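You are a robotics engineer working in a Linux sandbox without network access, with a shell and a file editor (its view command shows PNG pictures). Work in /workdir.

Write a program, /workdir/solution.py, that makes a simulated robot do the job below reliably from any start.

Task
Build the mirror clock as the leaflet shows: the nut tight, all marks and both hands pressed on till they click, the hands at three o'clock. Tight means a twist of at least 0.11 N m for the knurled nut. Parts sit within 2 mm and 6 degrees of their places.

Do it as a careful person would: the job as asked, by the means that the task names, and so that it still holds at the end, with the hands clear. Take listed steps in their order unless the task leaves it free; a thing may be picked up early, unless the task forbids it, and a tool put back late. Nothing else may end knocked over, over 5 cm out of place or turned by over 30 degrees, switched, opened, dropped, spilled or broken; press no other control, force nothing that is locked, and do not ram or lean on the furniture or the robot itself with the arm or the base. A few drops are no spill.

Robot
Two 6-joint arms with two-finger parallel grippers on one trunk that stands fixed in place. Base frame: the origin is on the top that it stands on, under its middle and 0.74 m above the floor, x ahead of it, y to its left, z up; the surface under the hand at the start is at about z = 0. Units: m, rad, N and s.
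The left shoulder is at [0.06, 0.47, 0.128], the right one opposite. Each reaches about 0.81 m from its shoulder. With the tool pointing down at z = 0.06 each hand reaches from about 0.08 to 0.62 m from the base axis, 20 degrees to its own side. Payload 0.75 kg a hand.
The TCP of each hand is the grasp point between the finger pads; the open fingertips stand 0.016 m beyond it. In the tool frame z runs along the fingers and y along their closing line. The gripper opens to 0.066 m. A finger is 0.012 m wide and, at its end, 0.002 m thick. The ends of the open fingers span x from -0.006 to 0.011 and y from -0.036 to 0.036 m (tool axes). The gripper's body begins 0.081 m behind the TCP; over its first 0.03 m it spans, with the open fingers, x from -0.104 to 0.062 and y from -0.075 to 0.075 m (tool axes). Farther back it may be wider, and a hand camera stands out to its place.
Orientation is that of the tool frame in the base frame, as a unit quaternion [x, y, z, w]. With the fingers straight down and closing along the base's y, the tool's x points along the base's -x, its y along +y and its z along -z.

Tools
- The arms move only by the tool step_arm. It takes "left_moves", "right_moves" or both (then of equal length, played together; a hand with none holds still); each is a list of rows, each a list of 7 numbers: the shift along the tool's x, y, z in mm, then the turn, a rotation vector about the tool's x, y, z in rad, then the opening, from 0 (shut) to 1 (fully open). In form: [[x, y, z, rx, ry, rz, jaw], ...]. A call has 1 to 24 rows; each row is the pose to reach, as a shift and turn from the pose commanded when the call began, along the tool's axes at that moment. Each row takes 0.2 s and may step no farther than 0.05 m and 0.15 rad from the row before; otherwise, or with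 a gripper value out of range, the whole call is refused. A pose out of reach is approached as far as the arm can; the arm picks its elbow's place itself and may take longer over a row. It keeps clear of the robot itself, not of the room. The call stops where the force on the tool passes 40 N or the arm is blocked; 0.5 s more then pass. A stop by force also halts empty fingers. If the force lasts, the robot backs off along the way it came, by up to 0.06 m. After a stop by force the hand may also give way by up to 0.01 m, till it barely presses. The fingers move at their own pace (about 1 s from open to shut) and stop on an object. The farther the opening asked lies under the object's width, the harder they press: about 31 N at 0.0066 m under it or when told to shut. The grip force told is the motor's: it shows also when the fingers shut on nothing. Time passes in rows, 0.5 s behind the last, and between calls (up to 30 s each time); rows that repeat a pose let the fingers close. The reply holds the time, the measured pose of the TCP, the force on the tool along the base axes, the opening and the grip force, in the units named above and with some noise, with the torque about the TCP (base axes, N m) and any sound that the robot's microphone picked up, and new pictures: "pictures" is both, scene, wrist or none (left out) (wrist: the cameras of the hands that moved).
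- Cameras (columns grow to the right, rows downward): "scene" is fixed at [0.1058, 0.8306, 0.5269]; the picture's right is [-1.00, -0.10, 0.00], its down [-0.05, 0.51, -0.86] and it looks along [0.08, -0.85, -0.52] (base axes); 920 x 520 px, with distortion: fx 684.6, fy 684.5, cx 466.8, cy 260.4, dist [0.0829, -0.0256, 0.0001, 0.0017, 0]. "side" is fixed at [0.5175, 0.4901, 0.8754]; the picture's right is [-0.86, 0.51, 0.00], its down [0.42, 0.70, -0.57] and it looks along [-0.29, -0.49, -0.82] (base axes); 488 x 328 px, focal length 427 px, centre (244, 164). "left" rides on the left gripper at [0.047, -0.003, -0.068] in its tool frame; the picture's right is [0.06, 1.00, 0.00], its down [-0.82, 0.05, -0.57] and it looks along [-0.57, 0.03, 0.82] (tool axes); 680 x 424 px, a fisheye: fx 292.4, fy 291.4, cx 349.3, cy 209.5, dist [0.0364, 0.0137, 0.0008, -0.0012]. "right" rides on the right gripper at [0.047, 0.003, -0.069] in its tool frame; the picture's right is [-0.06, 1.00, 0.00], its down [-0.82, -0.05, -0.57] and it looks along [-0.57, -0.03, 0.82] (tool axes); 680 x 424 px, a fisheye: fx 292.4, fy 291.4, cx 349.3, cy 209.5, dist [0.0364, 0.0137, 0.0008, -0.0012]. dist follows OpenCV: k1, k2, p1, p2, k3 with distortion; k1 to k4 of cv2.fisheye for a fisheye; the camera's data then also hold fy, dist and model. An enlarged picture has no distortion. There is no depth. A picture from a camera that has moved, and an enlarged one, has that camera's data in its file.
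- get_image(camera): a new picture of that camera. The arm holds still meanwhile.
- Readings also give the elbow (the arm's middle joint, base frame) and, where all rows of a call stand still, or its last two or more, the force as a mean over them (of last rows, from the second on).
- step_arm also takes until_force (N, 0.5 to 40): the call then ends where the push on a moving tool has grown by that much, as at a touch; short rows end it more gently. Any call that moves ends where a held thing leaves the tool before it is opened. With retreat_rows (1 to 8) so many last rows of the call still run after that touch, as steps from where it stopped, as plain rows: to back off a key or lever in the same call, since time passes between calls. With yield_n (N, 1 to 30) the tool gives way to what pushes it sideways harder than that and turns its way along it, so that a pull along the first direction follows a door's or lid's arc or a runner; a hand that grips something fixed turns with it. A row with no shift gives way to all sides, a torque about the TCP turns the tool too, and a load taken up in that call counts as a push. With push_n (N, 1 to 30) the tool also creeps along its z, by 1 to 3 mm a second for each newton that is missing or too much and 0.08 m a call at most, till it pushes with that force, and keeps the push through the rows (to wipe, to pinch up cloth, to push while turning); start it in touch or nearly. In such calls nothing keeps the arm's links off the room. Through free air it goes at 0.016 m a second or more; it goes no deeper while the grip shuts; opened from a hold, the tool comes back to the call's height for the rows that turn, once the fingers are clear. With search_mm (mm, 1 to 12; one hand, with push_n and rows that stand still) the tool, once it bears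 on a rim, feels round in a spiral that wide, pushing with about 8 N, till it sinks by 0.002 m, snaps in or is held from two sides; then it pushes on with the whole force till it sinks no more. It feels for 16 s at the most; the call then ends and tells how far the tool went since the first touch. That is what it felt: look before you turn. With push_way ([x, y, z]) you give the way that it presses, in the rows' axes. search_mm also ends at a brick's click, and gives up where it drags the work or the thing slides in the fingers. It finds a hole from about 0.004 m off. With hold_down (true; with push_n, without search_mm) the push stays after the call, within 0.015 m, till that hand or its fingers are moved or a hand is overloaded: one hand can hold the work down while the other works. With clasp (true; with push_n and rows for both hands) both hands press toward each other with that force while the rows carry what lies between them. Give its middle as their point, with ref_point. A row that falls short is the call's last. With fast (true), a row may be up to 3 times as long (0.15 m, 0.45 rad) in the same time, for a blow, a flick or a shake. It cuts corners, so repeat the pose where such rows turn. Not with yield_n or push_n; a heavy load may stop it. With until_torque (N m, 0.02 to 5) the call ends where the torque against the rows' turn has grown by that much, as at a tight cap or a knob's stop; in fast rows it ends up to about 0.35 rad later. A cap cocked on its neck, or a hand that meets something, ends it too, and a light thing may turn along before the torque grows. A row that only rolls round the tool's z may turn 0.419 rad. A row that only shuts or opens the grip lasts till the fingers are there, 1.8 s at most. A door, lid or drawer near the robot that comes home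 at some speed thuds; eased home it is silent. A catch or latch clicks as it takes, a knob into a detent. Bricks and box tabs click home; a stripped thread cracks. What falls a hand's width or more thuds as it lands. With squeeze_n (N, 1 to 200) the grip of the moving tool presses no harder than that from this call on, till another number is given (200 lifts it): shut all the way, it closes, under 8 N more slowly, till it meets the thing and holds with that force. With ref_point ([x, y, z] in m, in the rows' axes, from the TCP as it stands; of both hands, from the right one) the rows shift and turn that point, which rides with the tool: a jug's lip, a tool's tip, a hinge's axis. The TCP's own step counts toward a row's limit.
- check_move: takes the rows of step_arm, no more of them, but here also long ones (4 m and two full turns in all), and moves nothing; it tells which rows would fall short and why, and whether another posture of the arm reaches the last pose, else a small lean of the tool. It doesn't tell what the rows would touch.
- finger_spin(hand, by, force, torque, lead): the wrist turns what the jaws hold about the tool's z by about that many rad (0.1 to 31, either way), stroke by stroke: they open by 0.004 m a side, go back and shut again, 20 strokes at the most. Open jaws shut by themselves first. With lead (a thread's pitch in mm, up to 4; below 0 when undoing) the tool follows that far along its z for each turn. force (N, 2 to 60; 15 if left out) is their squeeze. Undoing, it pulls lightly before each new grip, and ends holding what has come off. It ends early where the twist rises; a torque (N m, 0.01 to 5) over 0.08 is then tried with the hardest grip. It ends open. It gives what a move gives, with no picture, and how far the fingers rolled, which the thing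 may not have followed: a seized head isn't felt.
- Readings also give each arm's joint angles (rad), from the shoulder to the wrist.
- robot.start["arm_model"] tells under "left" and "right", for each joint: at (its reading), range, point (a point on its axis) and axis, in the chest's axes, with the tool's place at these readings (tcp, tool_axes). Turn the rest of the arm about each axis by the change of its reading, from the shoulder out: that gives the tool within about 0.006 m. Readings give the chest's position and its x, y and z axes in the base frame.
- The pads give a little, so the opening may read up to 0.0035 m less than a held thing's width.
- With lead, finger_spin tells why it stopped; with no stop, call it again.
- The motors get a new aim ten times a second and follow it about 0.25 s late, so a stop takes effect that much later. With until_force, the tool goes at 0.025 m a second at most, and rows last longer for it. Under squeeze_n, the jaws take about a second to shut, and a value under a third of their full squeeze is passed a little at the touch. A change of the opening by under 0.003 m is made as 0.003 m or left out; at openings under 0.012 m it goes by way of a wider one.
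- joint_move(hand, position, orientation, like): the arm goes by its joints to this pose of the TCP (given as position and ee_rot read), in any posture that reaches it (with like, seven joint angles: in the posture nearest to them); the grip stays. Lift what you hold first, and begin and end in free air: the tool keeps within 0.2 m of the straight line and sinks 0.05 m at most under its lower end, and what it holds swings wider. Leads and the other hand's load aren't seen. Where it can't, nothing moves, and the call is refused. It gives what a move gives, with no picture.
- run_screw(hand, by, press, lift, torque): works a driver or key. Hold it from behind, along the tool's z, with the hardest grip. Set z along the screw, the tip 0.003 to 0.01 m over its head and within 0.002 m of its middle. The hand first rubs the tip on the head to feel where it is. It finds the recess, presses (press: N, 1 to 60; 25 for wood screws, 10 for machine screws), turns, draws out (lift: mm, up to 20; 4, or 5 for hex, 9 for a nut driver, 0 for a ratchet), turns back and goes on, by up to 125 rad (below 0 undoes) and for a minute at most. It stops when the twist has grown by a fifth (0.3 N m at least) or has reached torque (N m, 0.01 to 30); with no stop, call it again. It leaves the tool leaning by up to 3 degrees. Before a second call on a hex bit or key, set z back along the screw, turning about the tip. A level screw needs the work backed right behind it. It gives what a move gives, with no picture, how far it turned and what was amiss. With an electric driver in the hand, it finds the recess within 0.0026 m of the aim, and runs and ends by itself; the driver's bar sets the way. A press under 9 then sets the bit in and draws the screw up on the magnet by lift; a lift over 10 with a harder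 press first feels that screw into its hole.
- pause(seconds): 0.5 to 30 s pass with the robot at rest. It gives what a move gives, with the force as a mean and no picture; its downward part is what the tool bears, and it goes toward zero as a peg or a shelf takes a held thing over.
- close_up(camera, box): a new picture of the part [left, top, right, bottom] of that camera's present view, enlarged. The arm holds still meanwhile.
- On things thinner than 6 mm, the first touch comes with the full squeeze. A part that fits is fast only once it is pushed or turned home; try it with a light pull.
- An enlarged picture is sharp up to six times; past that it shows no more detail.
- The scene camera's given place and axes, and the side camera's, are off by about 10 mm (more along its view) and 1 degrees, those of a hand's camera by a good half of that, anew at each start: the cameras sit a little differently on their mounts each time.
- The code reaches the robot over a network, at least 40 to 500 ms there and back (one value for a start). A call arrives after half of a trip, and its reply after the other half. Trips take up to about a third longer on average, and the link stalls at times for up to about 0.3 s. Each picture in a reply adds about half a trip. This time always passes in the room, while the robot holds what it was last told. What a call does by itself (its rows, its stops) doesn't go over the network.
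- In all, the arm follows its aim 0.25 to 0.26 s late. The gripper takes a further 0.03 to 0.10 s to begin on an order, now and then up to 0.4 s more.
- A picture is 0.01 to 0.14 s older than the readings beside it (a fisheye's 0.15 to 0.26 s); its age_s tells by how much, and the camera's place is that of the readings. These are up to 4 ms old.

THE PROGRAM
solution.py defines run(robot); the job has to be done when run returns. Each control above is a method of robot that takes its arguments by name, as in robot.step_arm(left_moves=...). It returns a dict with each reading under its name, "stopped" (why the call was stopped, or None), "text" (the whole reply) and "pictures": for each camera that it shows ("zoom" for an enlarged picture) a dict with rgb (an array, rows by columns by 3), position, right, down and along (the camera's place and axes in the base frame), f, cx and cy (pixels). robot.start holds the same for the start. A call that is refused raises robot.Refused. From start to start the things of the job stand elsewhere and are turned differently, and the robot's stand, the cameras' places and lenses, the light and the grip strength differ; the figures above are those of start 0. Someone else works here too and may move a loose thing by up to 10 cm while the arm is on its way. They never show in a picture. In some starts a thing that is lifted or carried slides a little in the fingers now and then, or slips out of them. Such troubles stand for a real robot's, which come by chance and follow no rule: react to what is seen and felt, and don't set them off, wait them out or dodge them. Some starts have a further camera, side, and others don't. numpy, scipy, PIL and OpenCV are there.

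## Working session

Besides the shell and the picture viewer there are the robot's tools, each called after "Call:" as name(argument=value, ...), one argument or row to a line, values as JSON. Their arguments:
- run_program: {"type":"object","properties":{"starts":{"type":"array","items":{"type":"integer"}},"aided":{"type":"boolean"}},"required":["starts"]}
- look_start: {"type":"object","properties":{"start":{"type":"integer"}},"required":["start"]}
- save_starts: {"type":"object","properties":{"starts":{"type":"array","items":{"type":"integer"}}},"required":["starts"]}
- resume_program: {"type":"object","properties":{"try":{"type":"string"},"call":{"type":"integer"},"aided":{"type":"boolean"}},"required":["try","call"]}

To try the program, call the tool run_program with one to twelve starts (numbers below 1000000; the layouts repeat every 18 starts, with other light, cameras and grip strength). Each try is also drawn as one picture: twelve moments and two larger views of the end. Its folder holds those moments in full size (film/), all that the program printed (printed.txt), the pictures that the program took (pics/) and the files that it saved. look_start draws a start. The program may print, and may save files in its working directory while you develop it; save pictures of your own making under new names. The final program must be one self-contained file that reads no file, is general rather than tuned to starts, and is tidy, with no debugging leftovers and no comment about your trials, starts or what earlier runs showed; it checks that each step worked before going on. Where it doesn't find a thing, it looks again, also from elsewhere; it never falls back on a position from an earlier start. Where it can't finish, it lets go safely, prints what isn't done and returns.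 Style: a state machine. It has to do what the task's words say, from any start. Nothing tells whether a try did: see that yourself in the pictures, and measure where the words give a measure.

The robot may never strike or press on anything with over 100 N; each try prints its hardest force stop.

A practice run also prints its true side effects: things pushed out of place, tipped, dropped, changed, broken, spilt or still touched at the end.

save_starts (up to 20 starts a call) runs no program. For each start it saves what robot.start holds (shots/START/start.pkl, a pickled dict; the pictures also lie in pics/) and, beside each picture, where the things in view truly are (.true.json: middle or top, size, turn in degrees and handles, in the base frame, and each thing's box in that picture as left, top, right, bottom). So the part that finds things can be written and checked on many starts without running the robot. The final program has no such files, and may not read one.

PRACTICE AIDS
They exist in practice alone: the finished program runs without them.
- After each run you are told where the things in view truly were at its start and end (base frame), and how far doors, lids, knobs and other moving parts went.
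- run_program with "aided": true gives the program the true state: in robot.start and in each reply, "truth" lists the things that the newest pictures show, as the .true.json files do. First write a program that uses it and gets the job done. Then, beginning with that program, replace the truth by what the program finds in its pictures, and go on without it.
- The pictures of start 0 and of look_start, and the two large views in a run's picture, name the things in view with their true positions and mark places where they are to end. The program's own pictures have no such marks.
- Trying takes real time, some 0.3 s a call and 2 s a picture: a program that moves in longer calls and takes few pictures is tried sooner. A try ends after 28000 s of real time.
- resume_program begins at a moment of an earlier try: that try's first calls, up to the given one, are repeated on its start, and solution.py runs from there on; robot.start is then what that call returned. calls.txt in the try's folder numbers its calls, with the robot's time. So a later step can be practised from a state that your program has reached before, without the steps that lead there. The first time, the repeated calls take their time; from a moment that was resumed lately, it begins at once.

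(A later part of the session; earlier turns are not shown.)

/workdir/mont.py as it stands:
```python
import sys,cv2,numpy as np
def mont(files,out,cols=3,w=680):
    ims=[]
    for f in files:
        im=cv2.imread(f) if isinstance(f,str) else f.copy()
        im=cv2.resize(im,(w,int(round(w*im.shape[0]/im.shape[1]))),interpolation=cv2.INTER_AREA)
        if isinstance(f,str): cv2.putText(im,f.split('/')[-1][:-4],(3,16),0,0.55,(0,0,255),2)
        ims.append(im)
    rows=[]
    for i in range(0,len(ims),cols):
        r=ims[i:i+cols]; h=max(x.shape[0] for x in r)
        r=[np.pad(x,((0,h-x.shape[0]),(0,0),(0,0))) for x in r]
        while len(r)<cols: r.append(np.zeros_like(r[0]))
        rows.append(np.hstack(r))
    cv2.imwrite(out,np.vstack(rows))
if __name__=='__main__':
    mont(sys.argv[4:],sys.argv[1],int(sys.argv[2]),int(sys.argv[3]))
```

Call:
run_program(
  starts=[0,4,7],
)

```text
start 0: the program ran to its end; ended at 16 s after 16 calls; force stops 0; side effects: none; picture: runs/004_start0/film.png
truly, at the start (base frame, m): centre rosette middle [0.378, 0.243, 0.013], turned -49.0 degrees; yellow round mark middle [0.259, -0.241, 0.016], turned -152.0 degrees; green round mark middle [0.287, -0.365, 0.011], turned -179.0 degrees; red diamond mark middle [0.32, -0.182, 0.016], turned -39.0 degrees; green round mark middle [0.157, -0.161, 0.011], turned -91.0 degrees; yellow round mark middle [0.165, -0.278, 0.012], turned -74.0 degrees; red diamond mark middle [0.215, -0.24, 0.016], turned 12.0 degrees; yellow round mark middle [0.272, 0.162, 0.016], turned 29.0 degrees; green round mark middle [0.27, 0.22, 0.016], turned 46.0 degrees; red diamond mark middle [0.158, 0.359, 0.008], turned -61.0 degrees; green round mark middle [0.117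, 0.213, 0.008], turned 60.0 degrees; yellow round mark middle [0.218, 0.183, 0.016], turned 1.0 degrees; red diamond mark middle [0.115, 0.106, 0.008], turned -130.0 degrees; knurled nut middle [0.374, -0.329, 0.013], turned 102.0 degrees; hour hand middle [0.372, 0.149, 0.013], turned 147.0 degrees; minute hand middle [0.399, -0.248, 0.015], turned 155.0 degrees
truly, at the end (base frame, m): centre rosette middle [0.378, 0.243, 0.013], turned -49.0 degrees; yellow round mark middle [0.259, -0.241, 0.016], turned -152.0 degrees; green round mark middle [0.287, -0.365, 0.011], turned -179.0 degrees; red diamond mark middle [0.32, -0.182, 0.016], turned -39.0 degrees; green round mark middle [0.157, -0.161, 0.011], turned -91.0 degrees; yellow round mark middle [0.165, -0.278, 0.012], turned -74.0 degrees; red diamond mark middle [0.215, -0.24, 0.016], turned 12.0 degrees; yellow round mark middle [0.272, 0.162, 0.016], turned 29.0 degrees; green round mark middle [0.27, 0.22, 0.016], turned 46.0 degrees; red diamond mark middle [0.158, 0.359, 0.008], turned -61.0 degrees; green round mark middle [0.117, 0.213, 0.008], turned 60.0 degrees; yellow round mark middle [0.218, 0.183, 0.016], turned 1.0 degrees; red diamond mark middle [0.115, 0.106, 0.008], turned -130.0 degrees; knurled nut middle [0.374, -0.329, 0.013], turned 102.0 degrees; hour hand middle [0.372, 0.149, 0.013], turned 147.0 degrees; minute hand middle [0.399, -0.248, 0.015], turned 155.0 degrees
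cmd [ 0.25 -0.3   0.25] err mm [2.  1.7 2.7] rot deg [ 0.46 -0.34  0.23] F [4.4, 6.8, 3.8] None 1.8
TIME move 3.67 abs 52.0
cmd [0.3  0.02 0.16] err mm [0.5 0.9 0.7] rot deg [ 0.15 -0.5  -0.03] F [-10.7, 15.8, -4.6] None 4.3
TIME move 4.86 abs 56.9
TIME img 1.88 abs 58.8
TIME img 1.64 abs 60.4
TIME zoom 1.76 abs 62.2
TIME zoom 1.59 abs 63.8
TIME zoom 1.83 abs 65.6
TIME zoom 1.41 abs 67.0
TIME scene 1.37 abs 68.4
TIME scenezoom 1.57 abs 70.0
cmd [0.34 0.06 0.12] err mm [-0.1 -0.7 -9.1] rot deg [0.77 0.46 0.05] F [8.9, -13.4, 0.6] None 7.9
TIME move 2.47 abs 72.4
TIME zoom 1.57 abs 74.0
cmd [0.33 0.   0.2 ] err mm [0.5 0.2 0.5] rot deg [ 0.43  0.07 -0.38] F [-5.4, 15.4, -5.6] None 10.1
TIME move 2.85 abs 76.8
TIME img 1.42 abs 78.3
TIME zoom 1.36 abs 79.6
TIME pause 7.19 abs 86.8

start 4: the program ran to its end; ended at 15 s after 16 calls; force stops 0; side effects: none; picture: runs/004_start4/film.png
truly, at the start (base frame, m): centre rosette middle [0.403, 0.262, 0.013], turned 17.0 degrees; yellow round mark middle [0.272, -0.292, 0.016], turned -73.0 degrees; green round mark middle [0.274, -0.352, 0.016], turned -56.0 degrees; red diamond mark middle [0.32, -0.232, 0.016], turned -39.0 degrees; green round mark middle [0.246, -0.235, 0.016], turned -163.0 degrees; yellow round mark middle [0.202, -0.351, 0.016], turned -22.0 degrees; red diamond mark middle [0.154, -0.277, 0.01], turned 100.0 degrees; yellow round mark middle [0.272, 0.112, 0.016], turned 29.0 degrees; green round mark middle [0.262, 0.215, 0.016], turned -163.0 degrees; red diamond mark middle [0.277, 0.288, 0.013], turned 74.0 degrees; green round mark middle [0.185, 0.239, 0.016], turned -43.0 degrees; yellow round mark middle [0.06, 0.162, 0.008], turned 127.0 degrees; red diamond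 mark middle [0.057, 0.071, 0.008], turned -61.0 degrees; knurled nut middle [0.381, -0.365, 0.013], turned -31.0 degrees; hour hand middle [0.404, 0.152, 0.013], turned 29.0 degrees; minute hand middle [0.415, -0.286, 0.015], turned -164.0 degrees
truly, at the end (base frame, m): centre rosette middle [0.403, 0.262, 0.013], turned 17.0 degrees; yellow round mark middle [0.272, -0.292, 0.016], turned -73.0 degrees; green round mark middle [0.274, -0.352, 0.016], turned -56.0 degrees; red diamond mark middle [0.32, -0.232, 0.016], turned -39.0 degrees; green round mark middle [0.246, -0.235, 0.016], turned -163.0 degrees; yellow round mark middle [0.202, -0.351, 0.016], turned -22.0 degrees; red diamond mark middle [0.154, -0.277, 0.01], turned 100.0 degrees; yellow round mark middle [0.272, 0.112, 0.016], turned 29.0 degrees; green round mark middle [0.262, 0.215, 0.016], turned -163.0 degrees; red diamond mark middle [0.277, 0.288, 0.013], turned 74.0 degrees; green round mark middle [0.185, 0.239, 0.016], turned -43.0 degrees; yellow round mark middle [0.06, 0.162, 0.008], turned 127.0 degrees; red diamond mark middle [0.057, 0.071, 0.008], turned -61.0 degrees; knurled nut middle [0.381, -0.365, 0.013], turned -31.0 degrees; hour hand middle [0.404, 0.152, 0.013], turned 29.0 degrees; minute hand middle [0.415, -0.286, 0.015], turned -164.0 degrees
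cmd [ 0.25 -0.3   0.25] err mm [1.6 3.7 1.1] rot deg [0.34 0.   0.11] F [5.9, 6.7, 4.4] None 1.6
TIME move 3.17 abs 50.0
cmd [0.3  0.02 0.16] err mm [4.3 1.  1.6] rot deg [ 0.15 -0.3   0.46] F [-8.6, 14.1, -3.4] None 3.6
TIME move 3.91 abs 53.9
TIME img 1.77 abs 55.7
TIME img 1.39 abs 57.1
TIME zoom 1.68 abs 58.8
TIME zoom 1.39 abs 60.2
TIME zoom 1.24 abs 61.4
TIME zoom 1.19 abs 62.6
TIME scene 1.3 abs 63.9
TIME scenezoom 1.16 abs 65.1
cmd [0.34 0.06 0.12] err mm [-0.8 -2.5 -8.5] rot deg [ 0.33  0.65 -0.06] F [8.9, -15.3, 0.8] None 6.6
TIME move 3.09 abs 68.2
TIME zoom 1.43 abs 69.6
cmd [0.33 0.   0.2 ] err mm [-0.2  2.9  0. ] rot deg [ 0.25 -0.15 -0.07] F [-4.7, 13.4, -3.7] None 8.5
TIME move 2.59 abs 72.2
TIME img 1.41 abs 73.6
TIME zoom 1.32 abs 74.9
TIME pause 7.56 abs 82.5

start 7: the program ran to its end; ended at 18 s after 16 calls; force stops 0; side effects: none; picture: runs/004_start7/film.png
truly, at the start (base frame, m): centre rosette middle [0.324, 0.349, 0.01], turned 21.0 degrees; yellow round mark middle [0.234, -0.254, 0.016], turned 22.0 degrees; green round mark middle [0.224, -0.302, 0.016], turned -56.0 degrees; red diamond mark middle [0.288, -0.185, 0.016], turned -97.0 degrees; green round mark middle [0.155, -0.213, 0.016], turned 20.0 degrees; yellow round mark middle [0.129, -0.359, 0.012], turned -100.0 degrees; red diamond mark middle [0.12, -0.261, 0.014], turned 96.0 degrees; yellow round mark middle [0.222, 0.162, 0.016], turned 29.0 degrees; green round mark middle [0.204, 0.213, 0.016], turned 71.0 degrees; red diamond mark middle [0.191, 0.317, 0.016], turned -87.0 degrees; green round mark middle [0.156, 0.243, 0.016], turned 133.0 degrees; yellow round mark middle [0.015, 0.129, 0.008], turned 120.0 degrees; red diamond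 mark middle [0.133, 0.16, 0.016], turned -169.0 degrees; knurled nut middle [0.313, -0.312, 0.013], turned -155.0 degrees; hour hand middle [0.3, 0.18, 0.013], turned -41.0 degrees; minute hand middle [0.388, -0.211, 0.015], turned -135.0 degrees
truly, at the end (base frame, m): centre rosette middle [0.324, 0.349, 0.01], turned 21.0 degrees; yellow round mark middle [0.234, -0.254, 0.016], turned 22.0 degrees; green round mark middle [0.224, -0.302, 0.016], turned -56.0 degrees; red diamond mark middle [0.288, -0.185, 0.016], turned -97.0 degrees; green round mark middle [0.155, -0.213, 0.016], turned 20.0 degrees; yellow round mark middle [0.129, -0.359, 0.012], turned -100.0 degrees; red diamond mark middle [0.12, -0.261, 0.014], turned 96.0 degrees; yellow round mark middle [0.222, 0.162, 0.016], turned 29.0 degrees; green round mark middle [0.204, 0.213, 0.016], turned 71.0 degrees; red diamond mark middle [0.191, 0.317, 0.016], turned -87.0 degrees; green round mark middle [0.156, 0.243, 0.016], turned 133.0 degrees; yellow round mark middle [0.015, 0.129, 0.008], turned 120.0 degrees; red diamond mark middle [0.133, 0.16, 0.016], turned -169.0 degrees; knurled nut middle [0.313, -0.312, 0.013], turned -155.0 degrees; hour hand middle [0.3, 0.18, 0.013], turned -41.0 degrees; minute hand middle [0.388, -0.211, 0.015], turned -135.0 degrees
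cmd [ 0.25 -0.3   0.25] err mm [0.2 0.5 0.4] rot deg [ 0.34  0.11 -0.11] F [4.2, 4.3, 4.1] None 2.3
TIME move 4.48 abs 52.1
cmd [0.3  0.02 0.16] err mm [ 3.1 -0.7  4.3] rot deg [-0.42 -0.78  0.3 ] F [0.6, -0.5, 2.1] None 4.6
TIME move 4.72 abs 56.9
TIME img 2.19 abs 59.0
TIME img 1.73 abs 60.8
TIME zoom 2.22 abs 63.0
TIME zoom 1.54 abs 64.5
TIME zoom 1.52 abs 66.0
TIME zoom 1.61 abs 67.7
TIME scene 1.59 abs 69.3
TIME scenezoom 1.81 abs 71.1
cmd [0.34 0.06 0.12] err mm [ -2.9  -0.4 -11.4] rot deg [1.55 1.04 0.17] F [1.1, -2.4, -3.6] None 9.0
TIME move 2.87 abs 73.9
TIME zoom 1.63 abs 75.6
cmd [0.33 0.   0.2 ] err mm [0.7 1.7 0.2] rot deg [ 0.47  0.07 -0.02] F [-5.1, 14.7, -5.6] None 11.2
TIME move 2.8 abs 78.4
TIME img 1.51 abs 79.9
TIME zoom 1.44 abs 81.3
TIME pause 7.05 abs 88.4
```

```bash
cd /workdir; for d in runs/004*  runs/005* runs/006*; do echo $d; grep TIME $d/printed.txt | tr '\n' ';'; echo; done; ls runs/004*/pics
```

```text
runs/004_start0
TIME move 3.67 abs 52.0;TIME move 4.86 abs 56.9;TIME img 1.88 abs 58.8;TIME img 1.64 abs 60.4;TIME zoom 1.76 abs 62.2;TIME zoom 1.59 abs 63.8;TIME zoom 1.83 abs 65.6;TIME zoom 1.41 abs 67.0;TIME scene 1.37 abs 68.4;TIME scenezoom 1.57 abs 70.0;TIME move 2.47 abs 72.4;TIME zoom 1.57 abs 74.0;TIME move 2.85 abs 76.8;TIME img 1.42 abs 78.3;TIME zoom 1.36 abs 79.6;TIME pause 7.19 abs 86.8;
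runs/004_start4
TIME move 3.17 abs 50.0;TIME move 3.91 abs 53.9;TIME img 1.77 abs 55.7;TIME img 1.39 abs 57.1;TIME zoom 1.68 abs 58.8;TIME zoom 1.39 abs 60.2;TIME zoom 1.24 abs 61.4;TIME zoom 1.19 abs 62.6;TIME scene 1.3 abs 63.9;TIME scenezoom 1.16 abs 65.1;TIME move 3.09 abs 68.2;TIME zoom 1.43 abs 69.6;TIME move 2.59 abs 72.2;TIME img 1.41 abs 73.6;TIME zoom 1.32 abs 74.9;TIME pause 7.56 abs 82.5;
runs/004_start7
TIME move 4.48 abs 52.1;TIME move 4.72 abs 56.9;TIME img 2.19 abs 59.0;TIME img 1.73 abs 60.8;TIME zoom 2.22 abs 63.0;TIME zoom 1.54 abs 64.5;TIME zoom 1.52 abs 66.0;TIME zoom 1.61 abs 67.7;TIME scene 1.59 abs 69.3;TIME scenezoom 1.81 abs 71.1;TIME move 2.87 abs 73.9;TIME zoom 1.63 abs 75.6;TIME move 2.8 abs 78.4;TIME img 1.51 abs 79.9;TIME zoom 1.44 abs 81.3;TIME pause 7.05 abs 88.4;
runs/005*

runs/006*

runs/004_start0/pics:
000_left.json
000_left.png
000_right.json
000_right.png
000_scene.json
000_scene.png
000_side.json
000_side.png
003_left.json
003_left.png
004_left.json
004_left.png
005_zoom.json
005_zoom.png
006_zoom.json
006_zoom.png
008_zoom.json
008_zoom.png
009_zoom.json
009_zoom.png
010_scene.json
010_scene.png
011_zoom.json
011_zoom.png
013_zoom.json
013_zoom.png
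015_left.json
015_left.png
016_zoom.json
016_zoom.png

runs/004_start4/pics:
000_left.json
000_left.png
000_right.json
000_right.png
000_scene.json
000_scene.png
000_side.json
000_side.png
003_left.json
003_left.png
004_left.json
004_left.png
005_zoom.json
005_zoom.png
006_zoom.json
006_zoom.png
007_zoom.json
007_zoom.png
008_zoom.json
008_zoom.png
009_scene.json
009_scene.png
010_zoom.json
010_zoom.png
012_zoom.json
012_zoom.png
014_left.json
014_left.png
015_zoom.json
015_zoom.png

runs/004_start7/pics:
000_left.json
000_left.png
000_right.json
000_right.png
000_scene.json
000_scene.png
000_side.json
000_side.png
003_left.json
003_left.png
004_left.json
004_left.png
006_zoom.json
006_zoom.png
007_zoom.json
007_zoom.png
008_zoom.json
008_zoom.png
009_zoom.json
009_zoom.png
010_scene.json
010_scene.png
011_zoom.json
011_zoom.png
013_zoom.json
013_zoom.png
015_left.json
015_left.png
016_zoom.json
016_zoom.pnggrep: runs/005*/printed.txt: No such file or directory
grep: runs/006*/printed.txt: No such file or directory
```

```bash
cd /workdir; python3 mont.py my/m.jpg 3 680 runs/004_start0/pics/{005,006,013}_zoom.png runs/004_start0/pics/016_zoom.png runs/004_start4/pics/015_zoom.png runs/004_start7/pics/016_zoom.png; cat runs/004_start0/pics/00[5689]_zoom.json
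```

```text
{"position": [0.2791, 0.0251, 0.2407], "right": [0.2402, 0.9704, 0.0252], "down": [0.9336, -0.2381, 0.2676], "along": [0.2657, -0.0408, -0.9632], "f": 406.0, "cx": 338.2, "cy": 465.2, "age_s": 0.203}{"position": [0.2791, 0.0251, 0.2407], "right": [0.2402, 0.9704, 0.0252], "down": [0.9336, -0.2381, 0.2676], "along": [0.2657, -0.0408, -0.9632], "f": 1429.1, "cx": 280.1, "cy": 874.6, "age_s": 0.21}{"position": [0.2791, 0.0251, 0.2407], "right": [0.2402, 0.9704, 0.0252], "down": [0.9336, -0.2381, 0.2677], "along": [0.2657, -0.0409, -0.9632], "f": 1487.8, "cx": 277.7, "cy": 1058.4, "age_s": 0.205}{"position": [0.2791, 0.0251, 0.2407], "right": [0.2402, 0.9704, 0.0251], "down": [0.9336, -0.2381, 0.2677], "along": [0.2658, -0.0409, -0.9632], "f": 1487.8, "cx": 277.7, "cy": 1177.4, "age_s": 0.203}
```

View /workdir/my/m.jpg

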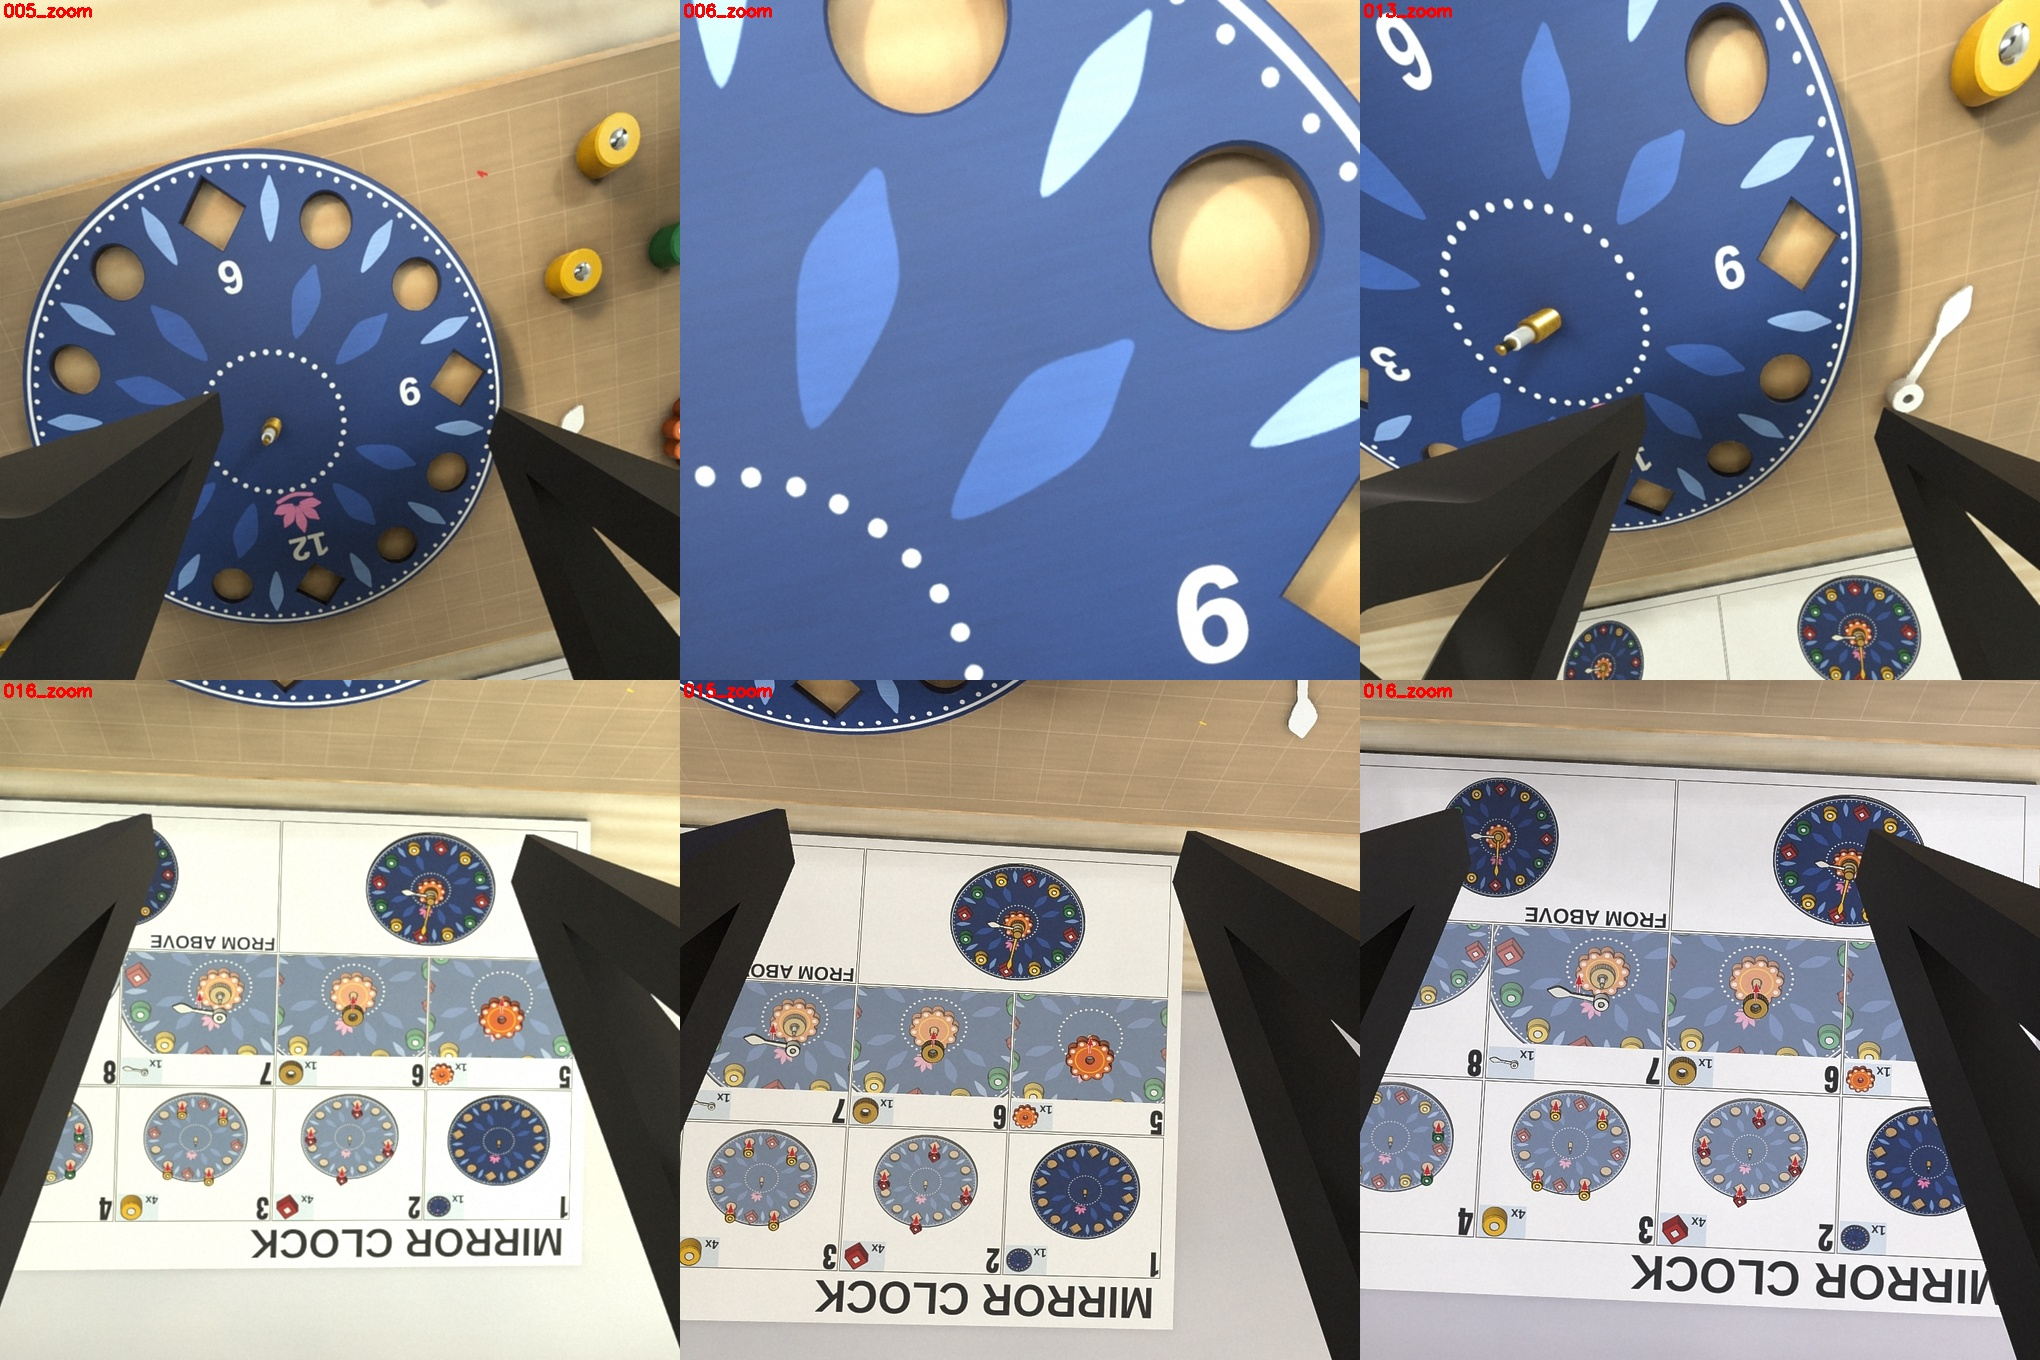

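```bash
cd /workdir; mkdir -p src; cat > src/a_geometry.py <<'E'
import numpy as np
import cv2
from scipy.optimize import least_squares
from scipy.spatial import cKDTree
from scipy.spatial.transform import Rotation

# ---------------------------------------------------------------- geometry

UP = np.array([0.0, 0.0, 1.0])
DOWN = np.diag([-1.0, 1.0, -1.0])


def rot(vector):
    return cv2.Rodrigues(np.asarray(vector, float).reshape(3, 1))[0]


def rotvec(matrix):
    return Rotation.from_matrix(matrix).as_rotvec()


def rot_x(a):
    return rot([a, 0, 0])


def rot_y(a):
    return rot([0, a, 0])


def rot_z(a):
    return rot([0, 0, a])


def norm(v):
    return float(np.linalg.norm(v))


def unit(v):
    v = np.asarray(v, float)
    return v / np.maximum(np.linalg.norm(v, axis=-1, keepdims=True), 1e-12)


def wrap(angle, period=2 * np.pi):
    return (angle + period / 2) % period - period / 2


def pose(R=np.eye(3), p=(0, 0, 0)):
    T = np.eye(4)
    T[:3, :3], T[:3, 3] = R, p
    return T


def inv(T):
    return pose(T[:3, :3].T, -T[:3, :3].T @ T[:3, 3])


def apply(T, points):
    return np.asarray(points, float) @ T[:3, :3].T + T[:3, 3]


def twist(x):
    """The pose made of a shift x[:3] and a rotation vector x[3:]."""
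    return pose(rot(x[3:6]), x[:3])


def untwist(T):
    return np.r_[T[:3, 3], rotvec(T[:3, :3])]


def turn_between(a, b):
    """The least rotation that takes direction a to direction b."""
    a, b = unit(a), unit(b)
    axis = np.cross(a, b)
    if norm(axis) < 1e-9:
        return np.eye(3) if a @ b > 0 else rot(np.pi * unit(np.cross(a, [0.6, 0.8, 0.01])))
    return rot(unit(axis) * np.arctan2(norm(axis), a @ b))


def tilt_of(T):
    return float(np.arccos(np.clip(T[2, 2], -1, 1)))


def yaw_of(T):
    R = turn_between(T[:3, 2], UP) @ T[:3, :3]
    return float(np.arctan2(R[1, 0], R[0, 0]))


def ring(radius, z, count, phase=0.0):
    a = phase + np.arange(count) * 2 * np.pi / count
    return np.c_[radius * np.cos(a), radius * np.sin(a), np.full(count, z)]


class Picture:
    """A picture with its lens. `read` is the camera's pose as the robot reads it."""

    def __init__(self, data):
        self.rgb = np.ascontiguousarray(data['rgb'])
        self.height, self.width = self.rgb.shape[:2]
        self.f = np.array([data['f'], data.get('fy', data['f'])], float)
        self.c = np.array([data['cx'], data['cy']], float) + PIXEL_SHIFT
        self.fisheye = data.get('model') == 'fisheye'
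        self.dist = np.asarray(data.get('dist', np.zeros(5)), float)
        u, _, vt = np.linalg.svd(np.c_[data['right'], data['down'], data['along']])
        self.read = pose(u @ vt, data['position'])

    def project(self, points):
        """Pixels of points given in the camera's frame."""
        p = np.asarray(points, float)
        k = self.dist
        if self.fisheye:
            r = np.maximum(np.hypot(p[..., 0], p[..., 1]), 1e-12)
            t = np.minimum(np.arctan2(r, p[..., 2]), 1.7)
            s = t * t
            xy = p[..., :2] * (t * (1 + s * (k[0] + s * (k[1] + s * (k[2] + s * k[3])))) / r)[..., None]
        else:
            xy = p[..., :2] / np.maximum(p[..., 2:], 1e-4)
            if k.any():
                x, y = xy[..., 0], xy[..., 1]
                s = np.minimum(x * x + y * y, 1.5)
                g = 1 + s * (k[0] + s * (k[1] + s * k[4]))
                xy = np.stack([x * g + 2 * k[2] * x * y + k[3] * (s + 2 * x * x),
                               y * g + 2 * k[3] * x * y + k[2] * (s + 2 * y * y)], -1)
        return xy * self.f + self.c

    def rays(self, pixels):
        """Unit rays, in the camera's frame, through pixels."""
        xy = (np.asarray(pixels, float).reshape(-1, 2) - self.c) / self.f
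        k = self.dist
        if self.fisheye:
            d = np.maximum(np.hypot(xy[:, 0], xy[:, 1]), 1e-12)
            t = d.copy()
            for _ in range(8):
                s = t * t
                t = d / (1 + s * (k[0] + s * (k[1] + s * (k[2] + s * k[3]))))
            return np.c_[xy * (np.sin(t) / d)[:, None], np.cos(t)]
        if k.any():
            xy = cv2.undistortPoints(xy[:, None], np.eye(3), k)[:, 0]
        return unit(np.c_[xy, np.ones(len(xy))])

    def inside(self, pixels, margin=0.0):
        u, v = pixels[..., 0], pixels[..., 1]
        ok = (u >= margin) & (v >= margin) & (u <= self.width - 1 - margin) & (v <= self.height - 1 - margin)
        if self.fisheye:
            ok &= np.hypot(u - self.c[0], v - self.c[1]) < 1.16 * self.f[0] - margin
        return ok

    def on_plane(self, camera, pixels, z):
        """Where the rays through pixels meet the level z, for a camera at that pose."""
        d = self.rays(pixels) @ camera[:3, :3].T
        return camera[:3, 3] + d * ((z - camera[2, 3]) / np.minimum(d[:, 2], -1e-3))[:, None]


PIXEL_SHIFT = 0.0
E
cat > dev.py <<'E'
import sys,glob,json,pickle,os
import numpy as np, cv2
np.set_printoptions(precision=4,suppress=True,linewidth=170)
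for _f in sorted(glob.glob('/workdir/src/[a-y]_*.py')): exec(compile(open(_f).read(),_f,'exec'))
from mont import mont
def loadpic(f):
    f=f[:-4] if f.endswith('.png') else f
    d=json.load(open(f+'.json')); d['rgb']=cv2.imread(f+'.png')[:,:,::-1]
    return Picture(d)
def rectify(pic,cam,z,cx,cy,half=0.125,res=0.00025):
    n=int(2*half/res); g=(np.arange(n)-(n-1)/2)*res
    P=np.stack(np.broadcast_arrays(cx-g[:,None],cy-g[None,:],z),-1)
    uv=pic.project(apply(inv(cam),P)).astype(np.float32)
    return cv2.remap(pic.rgb,uv[...,0],uv[...,1],cv2.INTER_CUBIC)
def truth(s):
    T={}
    for f in glob.glob(f'/workdir/shots/{s%18}/pics/*.true.json'):
        for t in json.load(open(f))['things']: T[(t['name'],tuple(t['centre']))]=t
    return [T[k] for k in sorted(T)]
E
cat > t1.py <<'E'
from dev import *
p=loadpic('runs/004_start0/pics/005_zoom')
g=cv2.GaussianBlur(p.rgb[:,:,0].astype(np.float32),(0,0),0.8)
th=g-cv2.morphologyEx(g,cv2.MORPH_OPEN,np.ones((11,11),np.uint8))
n,lab,st,ce=cv2.connectedComponentsWithStats((th>35).astype(np.uint8))
pts=[]
for i in range(1,n):
    if 4<st[i,4]<70 and max(st[i,2:4])<11: 
        ys,xs=np.nonzero(lab==i); w=th[ys,xs]-35; pts.append([(xs*w).sum()/w.sum(),(ys*w).sum()/w.sum()])
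pts=np.array(pts)
W=p.on_plane(p.read,pts,0.04)
c=p.on_plane(p.read,[[272,422]],0.04)[0]
r=np.linalg.norm(W-c,axis=1); a=np.degrees(np.arctan2(*(W-c).T[1::-1]))
print(c)
for lo,hi in [(0.02,0.04),(0.085,0.125)]:
    m=(r>lo)&(r<hi); o=np.argsort(a[m]); print(m.sum(),np.round(a[m][o],1),np.round(r[m][o]*1000,0),np.median(np.diff(a[m][o])))
E
python3 t1.py
```

```text
[ 0.3047 -0.0099  0.04  ]
30 [-169.9 -159.3 -148.9 -138.5 -128.9  -67.9  -58.2  -48.4  -38.7  -29.   -19.4   -9.7    9.7   19.4   29.1   38.8   48.5   58.2   67.9   77.7   87.5   97.4  107.3  117.4
  127.5  137.8  148.1  158.5  169.   179.6] [34. 34. 34. 34. 35. 36. 36. 36. 36. 36. 36. 36. 36. 36. 36. 36. 36. 36. 36. 35. 35. 35. 35. 35. 34. 34. 34. 34. 34. 34.] 9.833747961764843
66 [-178.2 -174.1 -170.  -165.9 -161.9 -157.8 -153.7 -149.6 -145.5 -141.5 -137.4 -133.4 -129.3 -125.3 -121.3 -117.3 -114.6 -113.3 -109.3 -105.3  -33.9  -30.   -26.   -22.
  -18.1  -15.   -15.   -10.1   -6.1    5.9    9.9   13.8   14.7   17.8   25.8   29.7   33.7   37.7   41.6   44.8   53.5   69.3   73.3   77.3   81.9   89.4  101.   105.
  112.9  116.9  120.9  124.9  129.   133.   137.   141.   145.1  149.1  153.2  157.3  161.3  165.4  169.5  171.8  173.6  177.7] [110. 111. 111. 111. 111. 111. 111. 112. 112. 112. 112. 112. 112. 113. 113. 113. 105. 113. 113. 113. 112. 112. 111. 111. 111. 104.  86. 111. 111. 110. 110. 110. 104.
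 110. 109. 109. 109. 109. 109. 103. 109. 109. 109. 109.  93. 104. 109. 109. 109. 109. 109. 109. 109. 109. 109. 109. 110. 110. 110. 110. 110. 110. 110.  93. 110. 110.] 4.023900237955232
```

```bash
cd /workdir; cat > t1.py <<'E'
from dev import *
def dots(p,k):
    g=cv2.GaussianBlur(p.rgb[:,:,0].astype(np.float32),(0,0),0.6)
    th=g-cv2.morphologyEx(g,cv2.MORPH_OPEN,np.ones((k,k),np.uint8))
    n,lab,st,ce=cv2.connectedComponentsWithStats((th>40).astype(np.uint8))
    pts=[]
    for i in range(1,n):
        if 4<st[i,4]<k*k*.7 and max(st[i,2:4])<k: 
            ys,xs=np.nonzero(lab==i); w=th[ys,xs]-40; pts.append([(xs*w).sum()/w.sum(),(ys*w).sum()/w.sum()])
    return np.array(pts)
def model(r1,r2=0.11): return np.r_[ring(r1,0,36),ring(r2,0,90,np.radians(2))]
ims=[]
for f,cpx in [('runs/004_start0/pics/005_zoom',(272,422)),('runs/004_start0/pics/013_zoom',(188,312))]:
    p=loadpic(f); pts=dots(p,17)
    c=p.on_plane(p.read,[cpx],0.04)[0]
    if '013' in f: 
        T0=inv(p.read)@E@pose(p=c0)
    else: T0=inv(p.read)@pose(p=c)
    x=np.r_[np.zeros(6),0.0345]
    for it,thr in enumerate([7,6,5,4,3,2,1.5,1,1]):
        uv=p.project(apply(T0@twist(x),model(x[6]))); d,j=cKDTree(pts).query(uv); m=d<thr*(2 if it<3 and '013' in f else 1)
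        fun=lambda x:(p.project(apply(T0@twist(x),model(x[6])[m]))-pts[j[m]]).ravel()
        x=least_squares(fun,x,loss='soft_l1',f_scale=0.5,x_scale=0.001).x
    print(m.sum(),x,np.std(fun(x)),x[6]/0.11)
    T=T0@twist(x); W=p.read@T; print(W[:3,3],np.degrees(rotvec(W[:3,:3])))
    if '005' in f: E=pose(W[:3,:3]); c0=W[:3,:3].T@W[:3,3]
    ims.append(rectify(p,inv(T),0,0,0)[:,:,::-1])
cv2.imwrite('my/m.jpg',np.hstack(ims))
E
python3 t1.py
```

```text
100 [ 0.0013  0.0004  0.0012 -0.0366  0.0249 -0.0072  0.0349] 0.045081010458558606 0.31724212142354846
[ 0.3061 -0.0096  0.0412] [-2.0975  1.4273 -0.4135]
64 [ 0.0023  0.0038  0.0003  0.003  -0.0022  0.0089  0.0349] 0.044070432457082594 0.3170046876677176
[ 0.3084 -0.0058  0.0413] [-1.9191  1.3082  0.0967]
```

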